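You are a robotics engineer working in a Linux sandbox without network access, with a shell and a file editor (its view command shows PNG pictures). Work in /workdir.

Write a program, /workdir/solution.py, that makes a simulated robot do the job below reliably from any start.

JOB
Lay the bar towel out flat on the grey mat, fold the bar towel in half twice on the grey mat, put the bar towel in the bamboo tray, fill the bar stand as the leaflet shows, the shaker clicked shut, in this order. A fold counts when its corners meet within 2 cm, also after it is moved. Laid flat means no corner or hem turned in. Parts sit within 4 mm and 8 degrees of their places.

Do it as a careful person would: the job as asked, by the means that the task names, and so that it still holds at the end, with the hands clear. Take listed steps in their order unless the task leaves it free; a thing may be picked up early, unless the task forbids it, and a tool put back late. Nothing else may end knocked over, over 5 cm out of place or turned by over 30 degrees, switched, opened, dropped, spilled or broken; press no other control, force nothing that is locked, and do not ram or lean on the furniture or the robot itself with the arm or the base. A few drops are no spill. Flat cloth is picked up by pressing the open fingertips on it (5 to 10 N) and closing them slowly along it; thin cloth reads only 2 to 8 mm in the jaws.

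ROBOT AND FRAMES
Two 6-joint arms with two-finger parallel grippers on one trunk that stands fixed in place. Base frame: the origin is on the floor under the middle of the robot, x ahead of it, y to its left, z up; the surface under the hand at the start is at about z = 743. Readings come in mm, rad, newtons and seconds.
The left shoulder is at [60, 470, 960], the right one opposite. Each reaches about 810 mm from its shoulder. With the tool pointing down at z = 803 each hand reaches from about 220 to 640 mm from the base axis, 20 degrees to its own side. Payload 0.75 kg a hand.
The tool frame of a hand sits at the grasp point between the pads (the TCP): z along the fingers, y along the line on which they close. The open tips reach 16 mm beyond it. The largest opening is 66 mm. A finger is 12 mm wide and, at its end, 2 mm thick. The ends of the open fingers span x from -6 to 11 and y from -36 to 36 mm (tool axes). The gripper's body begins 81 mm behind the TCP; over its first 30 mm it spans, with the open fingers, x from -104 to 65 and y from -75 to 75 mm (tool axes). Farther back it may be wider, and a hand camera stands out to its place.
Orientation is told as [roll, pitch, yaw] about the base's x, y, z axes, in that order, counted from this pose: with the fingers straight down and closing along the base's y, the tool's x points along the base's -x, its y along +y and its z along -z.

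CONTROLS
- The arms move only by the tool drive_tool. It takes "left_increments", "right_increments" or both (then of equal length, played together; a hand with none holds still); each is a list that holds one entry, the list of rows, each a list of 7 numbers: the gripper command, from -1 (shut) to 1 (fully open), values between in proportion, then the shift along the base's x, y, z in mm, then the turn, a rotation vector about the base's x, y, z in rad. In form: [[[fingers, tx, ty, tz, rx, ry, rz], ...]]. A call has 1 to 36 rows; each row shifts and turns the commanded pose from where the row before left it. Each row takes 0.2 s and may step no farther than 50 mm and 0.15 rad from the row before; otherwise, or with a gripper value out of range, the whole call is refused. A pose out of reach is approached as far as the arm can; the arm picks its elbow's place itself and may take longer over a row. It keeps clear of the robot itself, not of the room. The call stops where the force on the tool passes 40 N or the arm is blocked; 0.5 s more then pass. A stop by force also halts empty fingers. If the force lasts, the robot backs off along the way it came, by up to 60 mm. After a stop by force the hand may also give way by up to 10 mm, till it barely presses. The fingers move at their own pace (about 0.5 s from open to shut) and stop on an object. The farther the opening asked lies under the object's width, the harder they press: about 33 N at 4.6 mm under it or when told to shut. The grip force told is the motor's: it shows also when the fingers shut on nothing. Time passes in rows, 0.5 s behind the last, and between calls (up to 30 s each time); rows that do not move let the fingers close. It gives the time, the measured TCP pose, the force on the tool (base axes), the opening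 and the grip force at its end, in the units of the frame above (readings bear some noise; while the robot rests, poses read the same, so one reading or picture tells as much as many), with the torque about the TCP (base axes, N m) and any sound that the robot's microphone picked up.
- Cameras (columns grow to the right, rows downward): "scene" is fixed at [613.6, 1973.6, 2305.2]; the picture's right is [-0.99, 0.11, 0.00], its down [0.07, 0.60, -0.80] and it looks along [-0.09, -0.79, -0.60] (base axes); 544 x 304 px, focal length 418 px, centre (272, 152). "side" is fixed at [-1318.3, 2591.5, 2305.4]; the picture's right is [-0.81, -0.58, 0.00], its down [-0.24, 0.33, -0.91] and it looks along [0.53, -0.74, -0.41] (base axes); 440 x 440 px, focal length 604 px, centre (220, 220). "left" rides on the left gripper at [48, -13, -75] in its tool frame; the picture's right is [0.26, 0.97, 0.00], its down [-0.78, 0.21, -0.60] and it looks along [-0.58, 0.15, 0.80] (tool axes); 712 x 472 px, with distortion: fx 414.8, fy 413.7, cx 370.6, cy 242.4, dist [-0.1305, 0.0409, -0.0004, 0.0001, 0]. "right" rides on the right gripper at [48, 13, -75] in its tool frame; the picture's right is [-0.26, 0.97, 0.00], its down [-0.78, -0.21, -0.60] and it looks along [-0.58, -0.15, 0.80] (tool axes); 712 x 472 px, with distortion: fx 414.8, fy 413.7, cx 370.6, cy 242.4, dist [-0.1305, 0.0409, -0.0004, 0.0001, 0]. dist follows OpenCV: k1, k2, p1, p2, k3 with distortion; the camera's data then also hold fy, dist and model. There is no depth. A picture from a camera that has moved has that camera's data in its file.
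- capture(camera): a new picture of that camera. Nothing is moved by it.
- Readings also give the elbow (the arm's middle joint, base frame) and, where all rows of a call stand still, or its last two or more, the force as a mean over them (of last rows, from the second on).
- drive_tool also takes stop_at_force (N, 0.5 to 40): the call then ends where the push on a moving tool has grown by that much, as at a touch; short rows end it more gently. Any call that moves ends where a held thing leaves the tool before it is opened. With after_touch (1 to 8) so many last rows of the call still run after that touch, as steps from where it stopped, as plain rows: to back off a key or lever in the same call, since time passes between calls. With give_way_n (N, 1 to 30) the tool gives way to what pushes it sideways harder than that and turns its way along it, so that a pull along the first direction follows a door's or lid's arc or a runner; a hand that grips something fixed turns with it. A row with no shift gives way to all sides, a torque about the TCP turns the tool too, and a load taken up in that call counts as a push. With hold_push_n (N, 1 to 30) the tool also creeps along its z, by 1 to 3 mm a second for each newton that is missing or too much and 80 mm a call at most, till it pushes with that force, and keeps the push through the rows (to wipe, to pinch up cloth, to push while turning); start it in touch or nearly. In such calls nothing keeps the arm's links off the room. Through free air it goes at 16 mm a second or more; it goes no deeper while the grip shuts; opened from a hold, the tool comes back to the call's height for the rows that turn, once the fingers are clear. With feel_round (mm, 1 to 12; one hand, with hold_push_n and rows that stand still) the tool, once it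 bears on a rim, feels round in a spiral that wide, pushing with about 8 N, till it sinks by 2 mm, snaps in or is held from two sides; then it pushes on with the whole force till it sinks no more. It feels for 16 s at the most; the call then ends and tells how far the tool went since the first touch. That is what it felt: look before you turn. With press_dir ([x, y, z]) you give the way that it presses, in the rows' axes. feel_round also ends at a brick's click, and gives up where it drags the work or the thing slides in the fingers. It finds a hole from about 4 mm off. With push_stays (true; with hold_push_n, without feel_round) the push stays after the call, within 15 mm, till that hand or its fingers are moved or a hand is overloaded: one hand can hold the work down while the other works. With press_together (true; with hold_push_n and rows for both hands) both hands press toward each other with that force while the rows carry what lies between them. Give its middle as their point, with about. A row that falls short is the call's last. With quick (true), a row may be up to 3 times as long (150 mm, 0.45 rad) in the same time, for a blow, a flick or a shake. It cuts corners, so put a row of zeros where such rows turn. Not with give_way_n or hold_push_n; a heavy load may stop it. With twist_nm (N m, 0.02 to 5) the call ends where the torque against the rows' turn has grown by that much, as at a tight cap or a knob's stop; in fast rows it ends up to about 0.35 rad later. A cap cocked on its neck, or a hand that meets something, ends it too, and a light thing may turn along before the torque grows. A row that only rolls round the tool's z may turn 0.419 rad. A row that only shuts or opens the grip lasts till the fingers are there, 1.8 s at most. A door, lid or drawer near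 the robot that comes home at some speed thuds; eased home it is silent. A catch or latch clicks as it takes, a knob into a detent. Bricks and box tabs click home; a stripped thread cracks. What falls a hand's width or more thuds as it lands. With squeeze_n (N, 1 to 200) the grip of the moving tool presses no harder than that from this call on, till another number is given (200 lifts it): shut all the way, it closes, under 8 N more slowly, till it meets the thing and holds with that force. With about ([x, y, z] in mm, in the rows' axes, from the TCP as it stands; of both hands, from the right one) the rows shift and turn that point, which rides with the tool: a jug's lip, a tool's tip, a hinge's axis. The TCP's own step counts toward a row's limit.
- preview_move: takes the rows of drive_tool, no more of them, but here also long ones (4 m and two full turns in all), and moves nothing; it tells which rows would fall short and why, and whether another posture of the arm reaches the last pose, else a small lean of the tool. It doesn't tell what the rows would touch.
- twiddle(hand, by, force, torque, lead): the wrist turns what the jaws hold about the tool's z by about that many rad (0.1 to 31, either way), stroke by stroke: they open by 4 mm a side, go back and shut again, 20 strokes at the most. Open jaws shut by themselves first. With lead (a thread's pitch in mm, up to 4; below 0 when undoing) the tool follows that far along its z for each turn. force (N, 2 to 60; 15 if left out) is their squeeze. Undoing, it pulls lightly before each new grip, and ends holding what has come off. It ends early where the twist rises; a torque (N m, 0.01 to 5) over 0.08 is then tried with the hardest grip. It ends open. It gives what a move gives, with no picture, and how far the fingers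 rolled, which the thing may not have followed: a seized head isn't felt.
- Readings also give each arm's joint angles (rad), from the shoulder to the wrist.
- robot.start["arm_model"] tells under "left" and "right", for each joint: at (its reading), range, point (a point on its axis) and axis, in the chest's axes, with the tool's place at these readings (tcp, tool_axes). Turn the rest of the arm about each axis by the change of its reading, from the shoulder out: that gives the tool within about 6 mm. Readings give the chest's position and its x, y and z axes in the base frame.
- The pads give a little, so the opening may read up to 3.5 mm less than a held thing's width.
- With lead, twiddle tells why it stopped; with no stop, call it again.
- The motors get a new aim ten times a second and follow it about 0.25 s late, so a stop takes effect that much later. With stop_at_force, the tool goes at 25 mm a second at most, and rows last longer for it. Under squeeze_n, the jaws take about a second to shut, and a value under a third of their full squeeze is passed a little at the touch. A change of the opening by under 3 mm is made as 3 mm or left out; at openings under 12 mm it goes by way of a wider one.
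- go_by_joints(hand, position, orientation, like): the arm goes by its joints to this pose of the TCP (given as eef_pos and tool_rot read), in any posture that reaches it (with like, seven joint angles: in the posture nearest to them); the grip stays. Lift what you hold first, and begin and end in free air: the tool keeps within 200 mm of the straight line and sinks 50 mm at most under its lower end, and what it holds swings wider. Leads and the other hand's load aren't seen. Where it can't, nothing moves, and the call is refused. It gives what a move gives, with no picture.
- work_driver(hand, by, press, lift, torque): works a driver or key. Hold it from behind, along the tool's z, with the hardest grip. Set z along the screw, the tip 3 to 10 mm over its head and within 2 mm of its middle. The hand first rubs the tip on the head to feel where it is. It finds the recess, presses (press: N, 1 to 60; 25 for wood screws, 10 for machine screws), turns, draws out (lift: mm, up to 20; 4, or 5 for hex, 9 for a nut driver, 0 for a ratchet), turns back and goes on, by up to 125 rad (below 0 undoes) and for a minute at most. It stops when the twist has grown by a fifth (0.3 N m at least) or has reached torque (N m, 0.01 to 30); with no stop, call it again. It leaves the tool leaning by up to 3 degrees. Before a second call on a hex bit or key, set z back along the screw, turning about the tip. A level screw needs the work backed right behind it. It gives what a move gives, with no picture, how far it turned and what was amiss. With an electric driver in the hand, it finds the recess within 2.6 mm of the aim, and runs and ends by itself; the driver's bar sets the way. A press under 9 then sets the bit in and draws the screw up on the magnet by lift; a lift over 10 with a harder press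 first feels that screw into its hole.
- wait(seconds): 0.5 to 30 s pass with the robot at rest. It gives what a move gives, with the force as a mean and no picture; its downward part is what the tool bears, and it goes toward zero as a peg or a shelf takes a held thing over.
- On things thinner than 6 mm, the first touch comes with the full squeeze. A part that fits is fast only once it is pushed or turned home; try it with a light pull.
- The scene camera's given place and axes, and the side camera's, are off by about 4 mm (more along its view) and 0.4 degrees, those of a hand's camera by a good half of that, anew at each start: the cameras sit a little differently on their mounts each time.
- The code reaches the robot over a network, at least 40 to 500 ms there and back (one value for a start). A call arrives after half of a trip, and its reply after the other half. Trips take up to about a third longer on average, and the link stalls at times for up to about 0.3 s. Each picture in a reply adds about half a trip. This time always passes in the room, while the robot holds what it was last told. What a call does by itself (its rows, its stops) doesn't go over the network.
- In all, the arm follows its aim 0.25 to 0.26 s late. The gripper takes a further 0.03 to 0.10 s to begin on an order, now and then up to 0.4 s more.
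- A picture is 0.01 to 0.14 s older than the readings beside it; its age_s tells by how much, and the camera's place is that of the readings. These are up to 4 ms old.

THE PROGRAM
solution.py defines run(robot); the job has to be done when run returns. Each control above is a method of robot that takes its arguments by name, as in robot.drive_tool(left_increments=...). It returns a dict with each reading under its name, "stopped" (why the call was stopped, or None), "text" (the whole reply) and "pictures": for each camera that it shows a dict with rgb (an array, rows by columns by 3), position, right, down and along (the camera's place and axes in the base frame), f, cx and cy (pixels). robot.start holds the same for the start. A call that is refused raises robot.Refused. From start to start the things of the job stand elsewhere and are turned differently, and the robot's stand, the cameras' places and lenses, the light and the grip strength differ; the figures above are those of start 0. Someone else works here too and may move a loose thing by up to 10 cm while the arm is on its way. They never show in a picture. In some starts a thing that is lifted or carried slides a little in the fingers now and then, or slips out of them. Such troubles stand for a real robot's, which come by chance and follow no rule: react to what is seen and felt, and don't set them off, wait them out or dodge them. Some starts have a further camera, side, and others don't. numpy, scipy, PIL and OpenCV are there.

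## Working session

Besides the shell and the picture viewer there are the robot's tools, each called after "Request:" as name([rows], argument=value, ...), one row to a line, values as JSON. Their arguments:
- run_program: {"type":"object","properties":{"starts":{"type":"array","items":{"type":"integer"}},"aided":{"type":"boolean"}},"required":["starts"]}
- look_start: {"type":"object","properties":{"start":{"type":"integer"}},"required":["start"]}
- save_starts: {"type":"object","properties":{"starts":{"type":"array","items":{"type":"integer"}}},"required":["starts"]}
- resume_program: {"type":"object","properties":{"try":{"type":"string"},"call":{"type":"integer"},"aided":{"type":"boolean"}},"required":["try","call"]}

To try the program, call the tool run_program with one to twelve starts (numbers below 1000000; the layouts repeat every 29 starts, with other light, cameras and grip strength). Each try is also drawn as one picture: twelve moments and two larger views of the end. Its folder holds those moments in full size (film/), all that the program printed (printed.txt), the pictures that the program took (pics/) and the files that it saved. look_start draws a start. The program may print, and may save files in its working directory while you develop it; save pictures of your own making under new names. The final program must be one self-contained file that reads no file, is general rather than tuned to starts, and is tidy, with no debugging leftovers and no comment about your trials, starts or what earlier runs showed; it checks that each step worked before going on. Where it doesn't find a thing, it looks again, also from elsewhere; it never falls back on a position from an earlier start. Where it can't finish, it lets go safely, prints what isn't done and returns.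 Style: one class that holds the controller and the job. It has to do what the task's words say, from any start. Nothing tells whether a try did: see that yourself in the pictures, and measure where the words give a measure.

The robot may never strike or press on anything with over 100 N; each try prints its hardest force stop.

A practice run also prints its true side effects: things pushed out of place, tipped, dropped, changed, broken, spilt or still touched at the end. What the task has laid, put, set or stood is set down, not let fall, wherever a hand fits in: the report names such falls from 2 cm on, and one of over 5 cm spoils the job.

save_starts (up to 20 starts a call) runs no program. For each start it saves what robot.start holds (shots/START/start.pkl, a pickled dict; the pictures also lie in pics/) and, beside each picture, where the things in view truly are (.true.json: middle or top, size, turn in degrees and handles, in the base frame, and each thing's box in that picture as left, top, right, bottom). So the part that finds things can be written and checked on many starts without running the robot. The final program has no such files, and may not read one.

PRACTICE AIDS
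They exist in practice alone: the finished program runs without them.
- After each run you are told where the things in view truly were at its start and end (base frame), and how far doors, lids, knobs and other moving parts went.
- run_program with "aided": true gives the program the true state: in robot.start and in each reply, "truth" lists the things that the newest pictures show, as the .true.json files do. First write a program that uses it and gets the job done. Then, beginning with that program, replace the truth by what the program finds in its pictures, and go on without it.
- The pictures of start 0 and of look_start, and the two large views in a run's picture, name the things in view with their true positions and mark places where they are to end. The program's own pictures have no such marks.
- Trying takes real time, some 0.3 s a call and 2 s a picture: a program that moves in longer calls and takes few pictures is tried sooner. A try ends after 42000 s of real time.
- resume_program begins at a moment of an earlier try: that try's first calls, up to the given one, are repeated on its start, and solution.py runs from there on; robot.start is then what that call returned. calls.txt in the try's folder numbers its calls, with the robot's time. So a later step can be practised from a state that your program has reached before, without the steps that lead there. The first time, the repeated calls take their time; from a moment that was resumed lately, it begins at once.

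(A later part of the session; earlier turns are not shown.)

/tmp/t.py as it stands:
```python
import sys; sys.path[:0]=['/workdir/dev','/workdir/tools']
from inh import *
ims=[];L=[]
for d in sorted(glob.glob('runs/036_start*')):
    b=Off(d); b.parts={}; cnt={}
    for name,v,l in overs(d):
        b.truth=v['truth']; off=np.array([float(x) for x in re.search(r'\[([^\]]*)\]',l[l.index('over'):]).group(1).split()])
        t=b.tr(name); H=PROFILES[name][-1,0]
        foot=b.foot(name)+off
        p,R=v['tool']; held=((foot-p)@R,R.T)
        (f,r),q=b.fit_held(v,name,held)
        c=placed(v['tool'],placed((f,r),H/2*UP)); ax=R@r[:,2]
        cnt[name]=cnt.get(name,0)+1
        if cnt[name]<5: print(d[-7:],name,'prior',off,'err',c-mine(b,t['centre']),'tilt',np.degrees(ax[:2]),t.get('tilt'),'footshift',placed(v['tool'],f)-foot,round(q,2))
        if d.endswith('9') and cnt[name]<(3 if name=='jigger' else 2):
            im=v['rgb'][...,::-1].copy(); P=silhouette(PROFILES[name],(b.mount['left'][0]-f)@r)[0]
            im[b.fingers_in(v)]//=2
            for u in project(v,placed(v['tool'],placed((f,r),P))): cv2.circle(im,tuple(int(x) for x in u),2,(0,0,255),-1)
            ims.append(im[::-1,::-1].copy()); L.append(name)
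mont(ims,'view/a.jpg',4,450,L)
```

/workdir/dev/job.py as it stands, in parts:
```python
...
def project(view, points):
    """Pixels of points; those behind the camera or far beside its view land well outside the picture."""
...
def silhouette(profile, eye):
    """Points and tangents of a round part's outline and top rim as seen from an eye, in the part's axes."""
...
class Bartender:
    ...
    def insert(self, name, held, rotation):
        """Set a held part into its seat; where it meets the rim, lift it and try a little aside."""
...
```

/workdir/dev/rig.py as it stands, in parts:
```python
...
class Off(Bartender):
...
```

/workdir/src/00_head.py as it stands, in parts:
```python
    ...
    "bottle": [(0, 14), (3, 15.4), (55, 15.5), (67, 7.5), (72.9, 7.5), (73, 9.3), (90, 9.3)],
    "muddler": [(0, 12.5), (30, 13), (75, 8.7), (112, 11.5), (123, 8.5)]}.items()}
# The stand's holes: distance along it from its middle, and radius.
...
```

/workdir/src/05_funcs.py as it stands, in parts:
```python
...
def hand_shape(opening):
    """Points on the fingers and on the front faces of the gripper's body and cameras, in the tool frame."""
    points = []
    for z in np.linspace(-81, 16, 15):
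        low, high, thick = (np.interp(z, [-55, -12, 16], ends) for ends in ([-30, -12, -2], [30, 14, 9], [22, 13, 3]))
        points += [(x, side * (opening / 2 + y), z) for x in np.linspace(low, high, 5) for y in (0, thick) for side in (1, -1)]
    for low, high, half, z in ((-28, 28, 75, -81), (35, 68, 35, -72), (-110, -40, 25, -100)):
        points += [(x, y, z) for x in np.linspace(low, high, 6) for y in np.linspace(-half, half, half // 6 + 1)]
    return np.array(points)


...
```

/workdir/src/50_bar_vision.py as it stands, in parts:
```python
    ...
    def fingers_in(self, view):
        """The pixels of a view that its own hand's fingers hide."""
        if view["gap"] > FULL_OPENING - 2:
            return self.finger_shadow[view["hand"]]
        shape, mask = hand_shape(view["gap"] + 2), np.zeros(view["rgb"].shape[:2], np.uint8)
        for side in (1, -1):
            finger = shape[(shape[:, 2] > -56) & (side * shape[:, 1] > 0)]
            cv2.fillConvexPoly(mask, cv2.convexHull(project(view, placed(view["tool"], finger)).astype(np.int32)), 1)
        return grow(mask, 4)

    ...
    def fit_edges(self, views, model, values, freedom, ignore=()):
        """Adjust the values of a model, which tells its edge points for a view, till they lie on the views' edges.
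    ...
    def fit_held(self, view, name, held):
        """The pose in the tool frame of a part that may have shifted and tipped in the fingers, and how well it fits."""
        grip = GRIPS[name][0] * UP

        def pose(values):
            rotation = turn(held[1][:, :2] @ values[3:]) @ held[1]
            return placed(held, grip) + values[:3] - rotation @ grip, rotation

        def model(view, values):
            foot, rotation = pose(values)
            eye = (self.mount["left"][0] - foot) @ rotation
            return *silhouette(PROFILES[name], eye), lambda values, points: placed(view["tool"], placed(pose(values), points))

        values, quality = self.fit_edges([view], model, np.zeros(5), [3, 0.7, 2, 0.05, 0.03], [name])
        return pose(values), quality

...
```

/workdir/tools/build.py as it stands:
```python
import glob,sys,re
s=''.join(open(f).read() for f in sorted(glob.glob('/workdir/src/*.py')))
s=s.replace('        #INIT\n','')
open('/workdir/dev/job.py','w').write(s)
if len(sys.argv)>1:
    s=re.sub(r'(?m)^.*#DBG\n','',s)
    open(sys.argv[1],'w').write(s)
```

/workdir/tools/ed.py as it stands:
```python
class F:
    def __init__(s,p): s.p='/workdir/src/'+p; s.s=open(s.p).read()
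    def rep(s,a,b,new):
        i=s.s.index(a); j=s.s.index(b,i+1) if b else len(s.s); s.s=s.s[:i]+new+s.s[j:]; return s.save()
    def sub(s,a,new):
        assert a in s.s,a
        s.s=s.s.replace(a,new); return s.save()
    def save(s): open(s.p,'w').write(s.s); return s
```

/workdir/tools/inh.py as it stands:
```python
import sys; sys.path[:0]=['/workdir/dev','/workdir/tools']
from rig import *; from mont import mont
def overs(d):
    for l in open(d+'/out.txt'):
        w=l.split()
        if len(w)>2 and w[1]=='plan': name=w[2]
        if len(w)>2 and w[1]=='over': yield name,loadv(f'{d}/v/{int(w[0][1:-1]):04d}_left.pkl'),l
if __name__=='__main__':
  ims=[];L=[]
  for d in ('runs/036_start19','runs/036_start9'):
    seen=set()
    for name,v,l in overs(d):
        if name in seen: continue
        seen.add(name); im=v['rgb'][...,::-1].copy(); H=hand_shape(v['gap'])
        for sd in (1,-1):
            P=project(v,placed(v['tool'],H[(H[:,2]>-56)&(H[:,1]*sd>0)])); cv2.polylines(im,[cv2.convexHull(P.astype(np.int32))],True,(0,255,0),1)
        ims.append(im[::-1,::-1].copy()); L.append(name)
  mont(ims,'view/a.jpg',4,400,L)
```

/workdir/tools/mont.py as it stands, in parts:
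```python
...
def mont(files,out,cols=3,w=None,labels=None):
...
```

View /workdir/view/a.jpg

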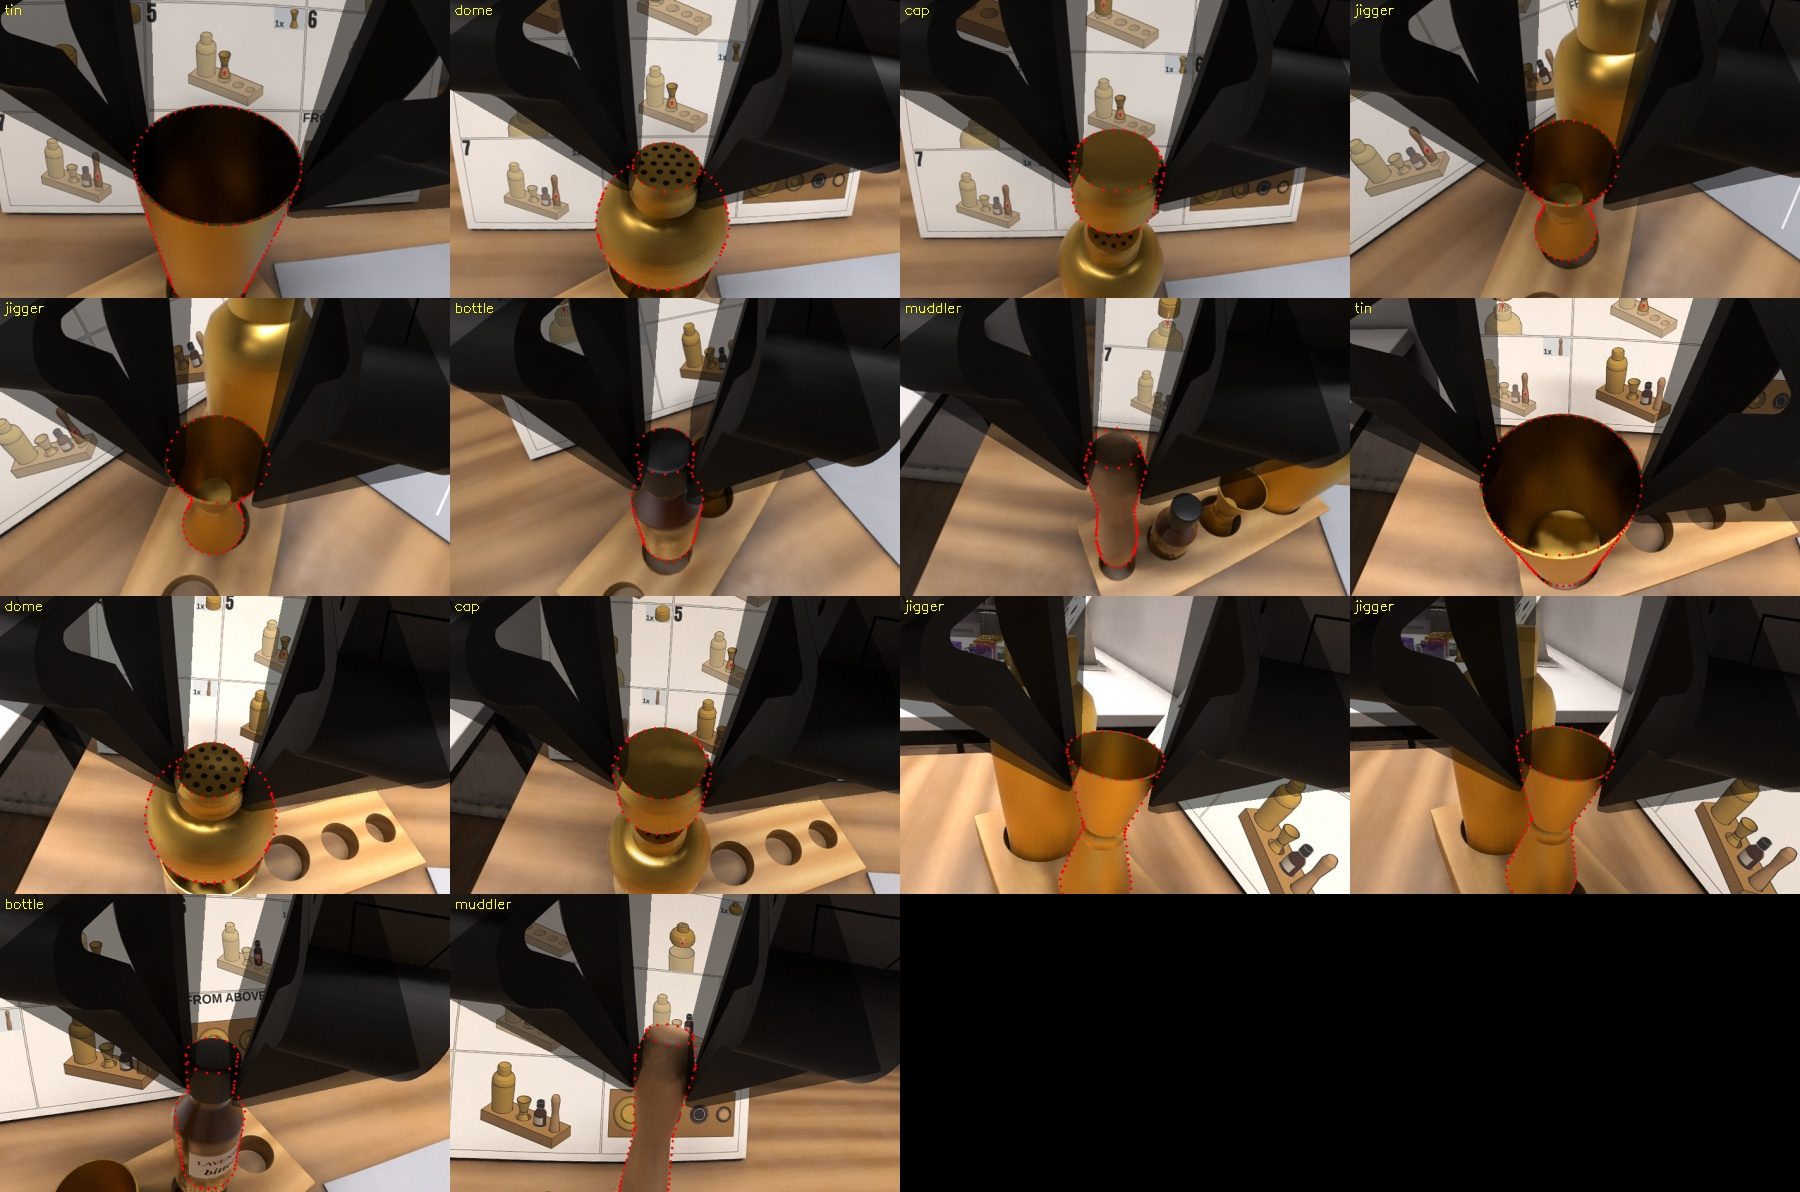

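```bash
cd /workdir && cat > /tmp/e.py <<'EOF'
import sys; sys.path.insert(0,'/workdir/tools')
from ed import F
F('05_funcs.py').sub('''        points += [(x, side * (opening / 2 + y), z) for x in np.linspace(low, high, 5) for y in (0, thick) for side in (1, -1)]
''','''        points += [(x, side * (opening / 2 + y), z) for x in np.linspace(low, high, 5) for y in (1.6 - z / 10, thick)
                   for side in (1, -1)]
''')
F('50_bar_vision.py').sub('view["gap"] + 2','view["gap"]')
EOF
python3 /tmp/e.py && python3 tools/build.py && python3 /tmp/t.py | grep -E "bottle|mudd|jigg"; sed -i 's/\[3, 0.7, 2, 0.05, 0.03\]/[1, 0.4, 0.7, 0.012, 0.008]/' src/50_bar_vision.py;  python3 tools/build.py && echo && python3 /tmp/t.py
```

```text
_start1 jigger prior [ 1.3 -0.2 -3.4] err [2.  0.1 0.1] tilt [ 0.1 -0.3] 0 footshift [0.6 0.5 3.5] 0.95
_start1 jigger prior [ 1.8 -0.9 -1.9] err [ 1.8 -0.7  0.5] tilt [-0.2  0.2] 0 footshift [0.2 0.  2.4] 0.95
start19 jigger prior [ 0.5 -1.8  1.6] err [-0.1  0.2  3.6] tilt [-0.7 -0.2] 0 footshift [-0.1  2.2  2. ] 0.86
start19 jigger prior [-1.4 -2.  -0.4] err [-0.6 -0.5  3.4] tilt [-2.  -0.4] 2 footshift [2.1 1.7 3.8] 0.92
start19 jigger prior [-2.2 -1.9 -3.1] err [-1.1 -0.1  2.9] tilt [-1.6 -1.2] 1 footshift [2.2 2.6 6. ] 0.87
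start19 jigger prior [-1.8 -1.3 -3.2] err [-1.2  0.6  3.2] tilt [-0.7 -0.6] 1 footshift [1.1 2.2 6.4] 0.82
start19 bottle prior [ 0.9 -1.2  0.7] err [-0.4 -0.9  2.6] tilt [0.2 0.4] 1 footshift [-1.4  0.   1.9] 0.83
start19 muddler prior [-0.5  0.3  0.1] err [ 1.   0.2 -0. ] tilt [0.8 0.3] 0 footshift [ 0.6 -0.5 -0.1] 0.76
_start8 jigger prior [ 0.4 -1.2  2.9] err [-0.2 -0.6  4. ] tilt [-0.8  0.2] 1 footshift [-0.1  0.5  1.1] 0.94
_start8 bottle prior [ 0.3 -1.1  1.4] err [ 1.1 -1.2  2.2] tilt [-1.1 -1. ] 1 footshift [1.6 0.6 0.8] 0.74
_start9 jigger prior [-0.6 -2.5  0.9] err [-0.1 -0.4  2.3] tilt [ 0.8 -1.1] 1 footshift [-0.   2.8  1.4] 0.88
_start9 jigger prior [-0.1 -4.9 -0.3] err [-0.1 -0.4  2.1] tilt [ 1.9 -4.4] 4 footshift [-1.2  7.4  2.6] 0.89
_start9 jigger prior [ 0.2 -5.  -0.5] err [ 0.2 -0.6  2.1] tilt [ 1.6 -4.2] 4 footshift [-1.   7.1  2.7] 0.94
_start9 jigger prior [ 0.5 -4.8 -0.8] err [ 0.4 -0.8  2. ] tilt [ 1.5 -4.4] 4 footshift [-1.1  6.9  2.9] 0.92
_start9 bottle prior [-0.4  0.8  1.2] err [ 3.1 -2.5 -0.9] tilt [-1.8  2.6] 1 footshift [ 4.9 -5.4 -2. ] 0.52
_start9 muddler prior [-2.1 -0.6 -0. ] err [ 2.9 -1.3 -0.2] tilt [-0.4 -0.8] 1 footshift [ 5.4  0.2 -0.2] 0.81

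_start1 tin prior [1.1 0.5 1.1] err [ 0.6  0.3 -0.5] tilt [0.1 0.1] 1 footshift [-0.6 -0.3 -1.6] 0.82
_start1 dome prior [ 1.6 -0.1 -0.4] err [ 1.1  0.2 -0.4] tilt [ 0.2 -0.2] 1 footshift [-0.6  0.4  0. ] 0.75
_start1 cap prior [ 2.3 -0.8 -1.6] err [ 1.8 -0.7 -0.5] tilt [-0.2  0.1] 1 footshift [-0.5  0.1  1.1] 0.87
_start1 jigger prior [ 1.3 -0.2 -3.4] err [ 1.4 -0.1 -1.4] tilt [-0.1 -0.3] 0 footshift [0.2 0.3 2. ] 0.84
_start1 jigger prior [ 1.8 -0.9 -1.9] err [ 1.6 -0.9 -0.4] tilt [-0.3  0.1] 0 footshift [-0.1 -0.   1.5] 0.93
start19 tin prior [-0.7 -0.1 -0.1] err [-0.6 -0.2  1.4] tilt [0.1 0. ] 0 footshift [ 0.  -0.1  1.5] 0.93
start19 dome prior [-0.4 -0.8  0.3] err [-0.7 -0.5  1.5] tilt [ 0.4 -0.2] 1 footshift [-0.5  0.4  1.2] 0.93
start19 cap prior [ 0.7 -0.7  1.1] err [ 0.2 -0.6  1.8] tilt [-0.2  0.1] 1 footshift [-0.4  0.1  0.7] 0.93
start19 jigger prior [ 0.5 -1.8  1.6] err [ 0.2 -0.1  2.6] tilt [-0.5 -0.5] 0 footshift [0. 2. 1.] 0.84
start19 jigger prior [-1.4 -2.  -0.4] err [-0.3 -1.3  1. ] tilt [-1.2 -0.7] 2 footshift [1.9 1.1 1.4] 0.67
start19 jigger prior [-2.2 -1.9 -3.1] err [-0.5 -1.7 -2. ] tilt [-0.9 -0.9] 1 footshift [2.3 0.8 1.1] 0.47
start19 jigger prior [-1.8 -1.3 -3.2] err [-0.7 -1.2 -2.1] tilt [-0.4 -0.6] 1 footshift [1.3 0.5 1.1] 0.44
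start19 bottle prior [ 0.9 -1.2  0.7] err [ 0.  -1.1  1.5] tilt [0.4 0.2] 1 footshift [-1.2 -0.1  0.8] 0.83
start19 muddler prior [-0.5  0.3  0.1] err [0.4 0.1 0.4] tilt [0.3 0.2] 0 footshift [ 0.6 -0.5  0.3] 0.73
_start8 tin prior [-0.2 -1.7  0.8] err [-1.1 -0.7  1.6] tilt [-0.4 -0.3] 0 footshift [-0.5  1.2  0.8] 0.85
_start8 dome prior [-0.9 -0.2  1. ] err [-0.5 -0.5  1.7] tilt [ 0.3 -0.4] 0 footshift [ 0.3 -0.1  0.7] 0.95
_start8 cap prior [-1.7 -0.3 -0.1] err [-1.5 -0.5  1.5] tilt [-0.5  0.2] 1 footshift [ 0.2 -0.2  1.6] 0.9
_start8 cap prior [-2.2  0.1 -0.8] err [-0.8 -0.6  1. ] tilt [ 0.4 -0.4] 4 footshift [ 1.3 -0.6  1.8] 0.69
_start8 jigger prior [ 0.4 -1.2  2.9] err [-0.  -0.7  3.5] tilt [-0.5  0.1] 1 footshift [-0.1  0.4  0.6] 0.87
_start8 bottle prior [ 0.3 -1.1  1.4] err [ 0.7 -1.   2.2] tilt [-0.4 -1. ] 1 footshift [0.7 0.9 0.8] 0.74
_start9 tin prior [ 0.9 -0.3  3.5] err [0.2 0.  1.6] tilt [ 0.4 -0.3] 0 footshift [-1.   0.6 -1.9] 0.75
_start9 dome prior [ 0.9 -0.7  3.1] err [ 0.5 -0.7  3.4] tilt [0. 0.] 0 footshift [-0.5  0.   0.3] 0.91
_start9 cap prior [ 0.3 -0.2  1.2] err [-0.6 -0.1  1.5] tilt [-0.3 -0.1] 1 footshift [-0.8  0.1  0.3] 0.88
_start9 jigger prior [-0.6 -2.5  0.9] err [-0.3 -0.6  2.3] tilt [ 0.6 -0.8] 1 footshift [-0.   2.4  1.5] 0.83
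_start9 jigger prior [-0.1 -4.9 -0.3] err [-0.7 -1.6  2.1] tilt [ 1.4 -2.7] 4 footshift [-1.5  5.   2.4] 0.72
_start9 jigger prior [ 0.2 -5.  -0.5] err [-0.1 -1.3  1.9] tilt [ 1.3 -2.8] 4 footshift [-1.1  5.5  2.5] 0.77
_start9 jigger prior [ 0.5 -4.8 -0.8] err [ 0.1 -1.4  1.6] tilt [ 1.2 -2.8] 4 footshift [-1.2  5.2  2.5] 0.68
_start9 bottle prior [-0.4  0.8  1.2] err [ 0.1 -0.5  0.8] tilt [-0.1  0.8] 1 footshift [ 0.6 -2.  -0.4] 0.72
_start9 muddler prior [-2.1 -0.6 -0. ] err [-0.2 -0.8  1. ] tilt [-0.1 -0.7] 1 footshift [2.  0.5 1. ] 0.59
```

View /workdir/view/a.jpg

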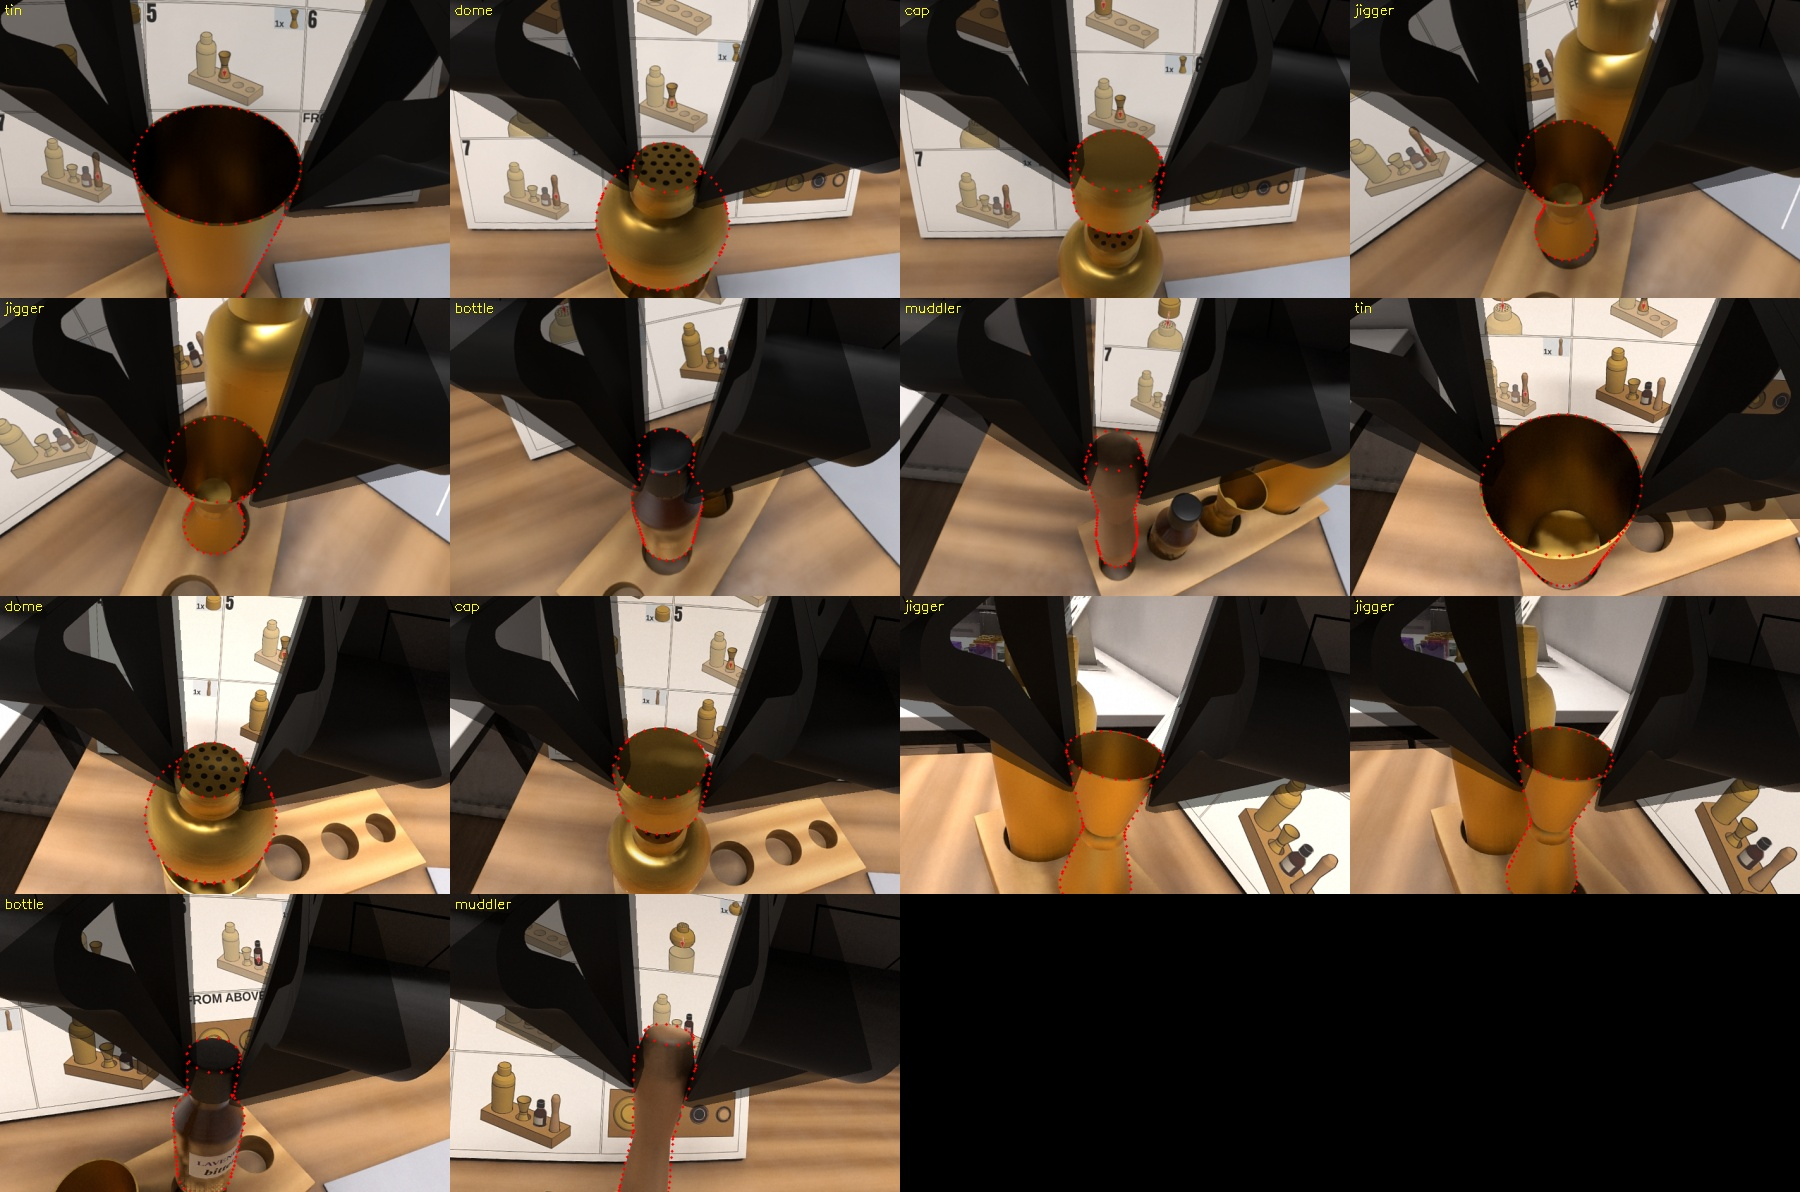

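```bash
cd /workdir && cat > /tmp/t2.py <<'EOF'
import sys; sys.path[:0]=['/workdir/dev','/workdir/tools']
from inh import *
ims=[]
for d in ('runs/036_start19','runs/036_start9','runs/036_start8'):
    b=Off(d); b.parts={}
    for name,v,l in overs(d):
        if name not in('muddler','bottle'): continue
        b.truth=v['truth']; off=np.array([float(x) for x in re.search(r'\[([^\]]*)\]',l[l.index('over'):]).group(1).split()])
        foot=b.foot(name)+off
        im=cv2.resize(np.clip(v['rgb'][...,::-1].astype(float)**0.6*10,0,255).astype(np.uint8),None,fx=2,fy=2,interpolation=cv2.INTER_CUBIC)
        P=silhouette(PROFILES[name],v['eye']-foot)[0]+foot
        for u in project(v,P): cv2.circle(im,tuple(int(2*x+.5) for x in u),2,(0,0,255),-1)
        ims.append(im[:760,480:1000][::-1,::-1].copy())
mont(ims,'view/a.jpg',5,380,['']*len(ims))
EOF
python3 /tmp/t2.py
```

```text
(no output)
```

View /workdir/view/a.jpg

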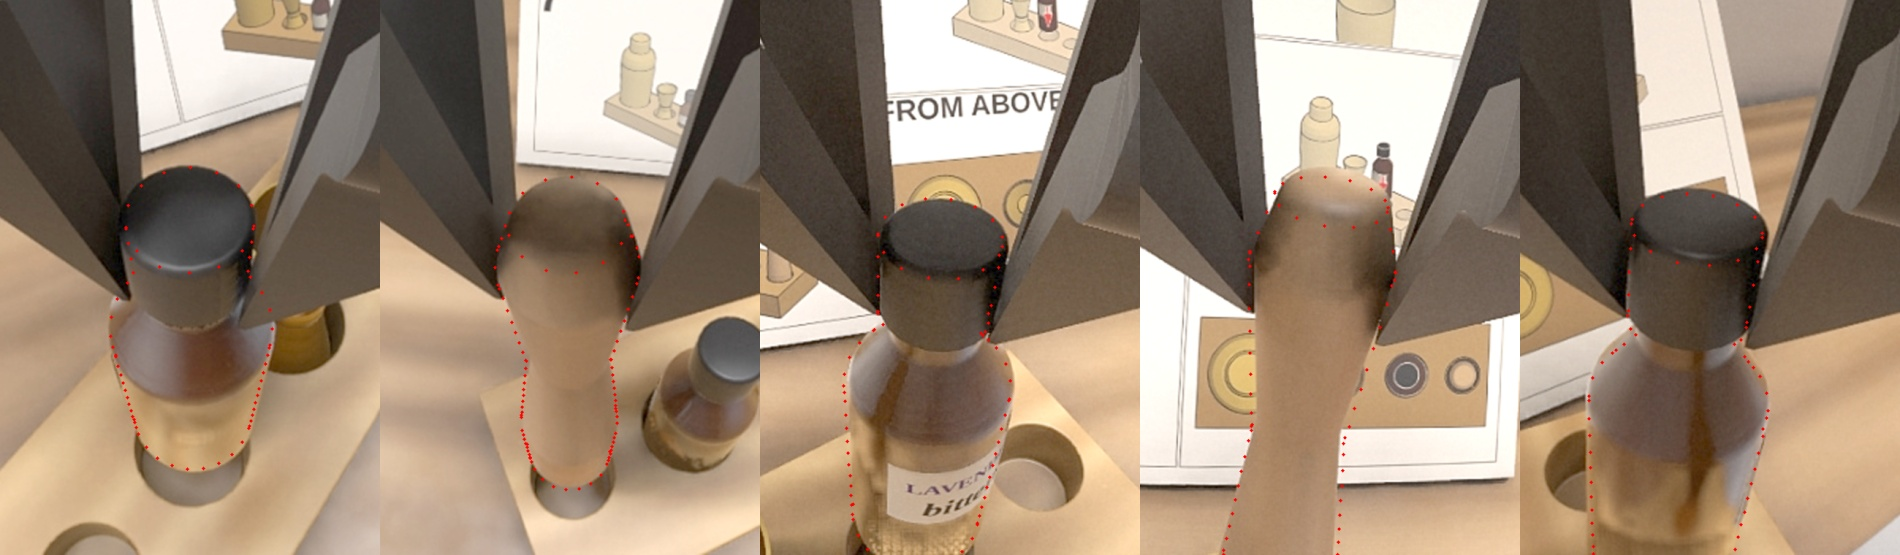

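```bash
cd /workdir && cat > /tmp/e.py <<'EOF'
import sys; sys.path.insert(0,'/workdir/tools')
from ed import F
F('00_head.py').sub('[(0, 12.5), (30, 13), (75, 8.7), (112, 11.5), (123, 8.5)]','[(0, 12.5), (30, 13), (72, 8), (84, 8), (107, 11), (114, 11), (123, 8.6), (125, 5)]')
f=F('50_bar_vision.py')
f.sub('''        values, quality = self.fit_edges([view], model, np.zeros(5), [1, 0.4, 0.7, 0.012, 0.008], [name])
''','''        fits = [self.fit_edges([view], model, np.zeros(5), freedom, [name])
                for freedom in np.outer([1, 4], [1, 0.4, 0.7, 0.012, 0.008])]
        values, quality = fits[int(fits[1][1] > fits[0][1] + 0.08)]
''')
EOF
python3 /tmp/e.py && python3 tools/build.py && python3 /tmp/t.py | grep -E "bottle|mudd|jigg|cap"
```

```text
_start1 cap prior [ 2.3 -0.8 -1.6] err [ 1.8 -0.7 -0.5] tilt [-0.2  0.1] 1 footshift [-0.5  0.1  1.1] 0.87
_start1 jigger prior [ 1.3 -0.2 -3.4] err [2.  0.1 0.2] tilt [ 0.1 -0.2] 0 footshift [0.6 0.5 3.6] 0.93
_start1 jigger prior [ 1.8 -0.9 -1.9] err [ 1.6 -0.9 -0.4] tilt [-0.3  0.1] 0 footshift [-0.1 -0.   1.5] 0.93
start19 cap prior [ 0.7 -0.7  1.1] err [ 0.2 -0.6  1.8] tilt [-0.2  0.1] 1 footshift [-0.4  0.1  0.7] 0.93
start19 jigger prior [ 0.5 -1.8  1.6] err [ 0.2 -0.1  2.6] tilt [-0.5 -0.5] 0 footshift [0. 2. 1.] 0.84
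start19 jigger prior [-1.4 -2.  -0.4] err [-0.6 -0.5  3.4] tilt [-2.  -0.3] 2 footshift [2.1 1.8 3.9] 0.92
start19 jigger prior [-2.2 -1.9 -3.1] err [-1.   0.   3.1] tilt [-1.6 -1.1] 1 footshift [2.2 2.6 6.2] 0.9
start19 jigger prior [-1.8 -1.3 -3.2] err [-1.2  0.8  3.6] tilt [-0.6 -0.3] 1 footshift [1.  2.3 6.8] 0.8
start19 bottle prior [ 0.9 -1.2  0.7] err [ 0.  -1.1  1.5] tilt [0.4 0.2] 1 footshift [-1.2 -0.1  0.8] 0.83
start19 muddler prior [-0.5  0.3  0.1] err [-0.  -0.   0.7] tilt [-0.2  0.1] 0 footshift [ 0.7 -0.4  0.6] 0.68
_start8 cap prior [-1.7 -0.3 -0.1] err [-1.5 -0.5  1.5] tilt [-0.5  0.2] 1 footshift [ 0.2 -0.2  1.6] 0.9
_start8 cap prior [-2.2  0.1 -0.8] err [-1.8 -0.1  1.4] tilt [ 2.8 -2.2] 4 footshift [-0.1  0.2  2.2] 0.92
_start8 jigger prior [ 0.4 -1.2  2.9] err [-0.  -0.7  3.5] tilt [-0.5  0.1] 1 footshift [-0.1  0.4  0.6] 0.87
_start8 bottle prior [ 0.3 -1.1  1.4] err [ 0.7 -1.   2.2] tilt [-0.4 -1. ] 1 footshift [0.7 0.9 0.8] 0.74
_start9 cap prior [ 0.3 -0.2  1.2] err [-0.6 -0.1  1.5] tilt [-0.3 -0.1] 1 footshift [-0.8  0.1  0.3] 0.88
_start9 jigger prior [-0.6 -2.5  0.9] err [-0.3 -0.6  2.3] tilt [ 0.6 -0.8] 1 footshift [-0.   2.4  1.5] 0.83
_start9 jigger prior [-0.1 -4.9 -0.3] err [-0.1 -0.4  2.2] tilt [ 1.9 -4.4] 4 footshift [-1.3  7.3  2.6] 0.87
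_start9 jigger prior [ 0.2 -5.  -0.5] err [ 0.2 -0.6  2.1] tilt [ 1.6 -4.2] 4 footshift [-1.   7.1  2.8] 0.94
_start9 jigger prior [ 0.5 -4.8 -0.8] err [ 0.3 -0.8  2. ] tilt [ 1.5 -4.4] 4 footshift [-1.1  6.9  2.9] 0.92
_start9 bottle prior [-0.4  0.8  1.2] err [ 0.1 -0.5  0.8] tilt [-0.1  0.8] 1 footshift [ 0.6 -2.  -0.4] 0.72
_start9 muddler prior [-2.1 -0.6 -0. ] err [-1.5 -0.4  1.4] tilt [-0.  -0.8] 1 footshift [0.6 1.  1.4] 0.82
```

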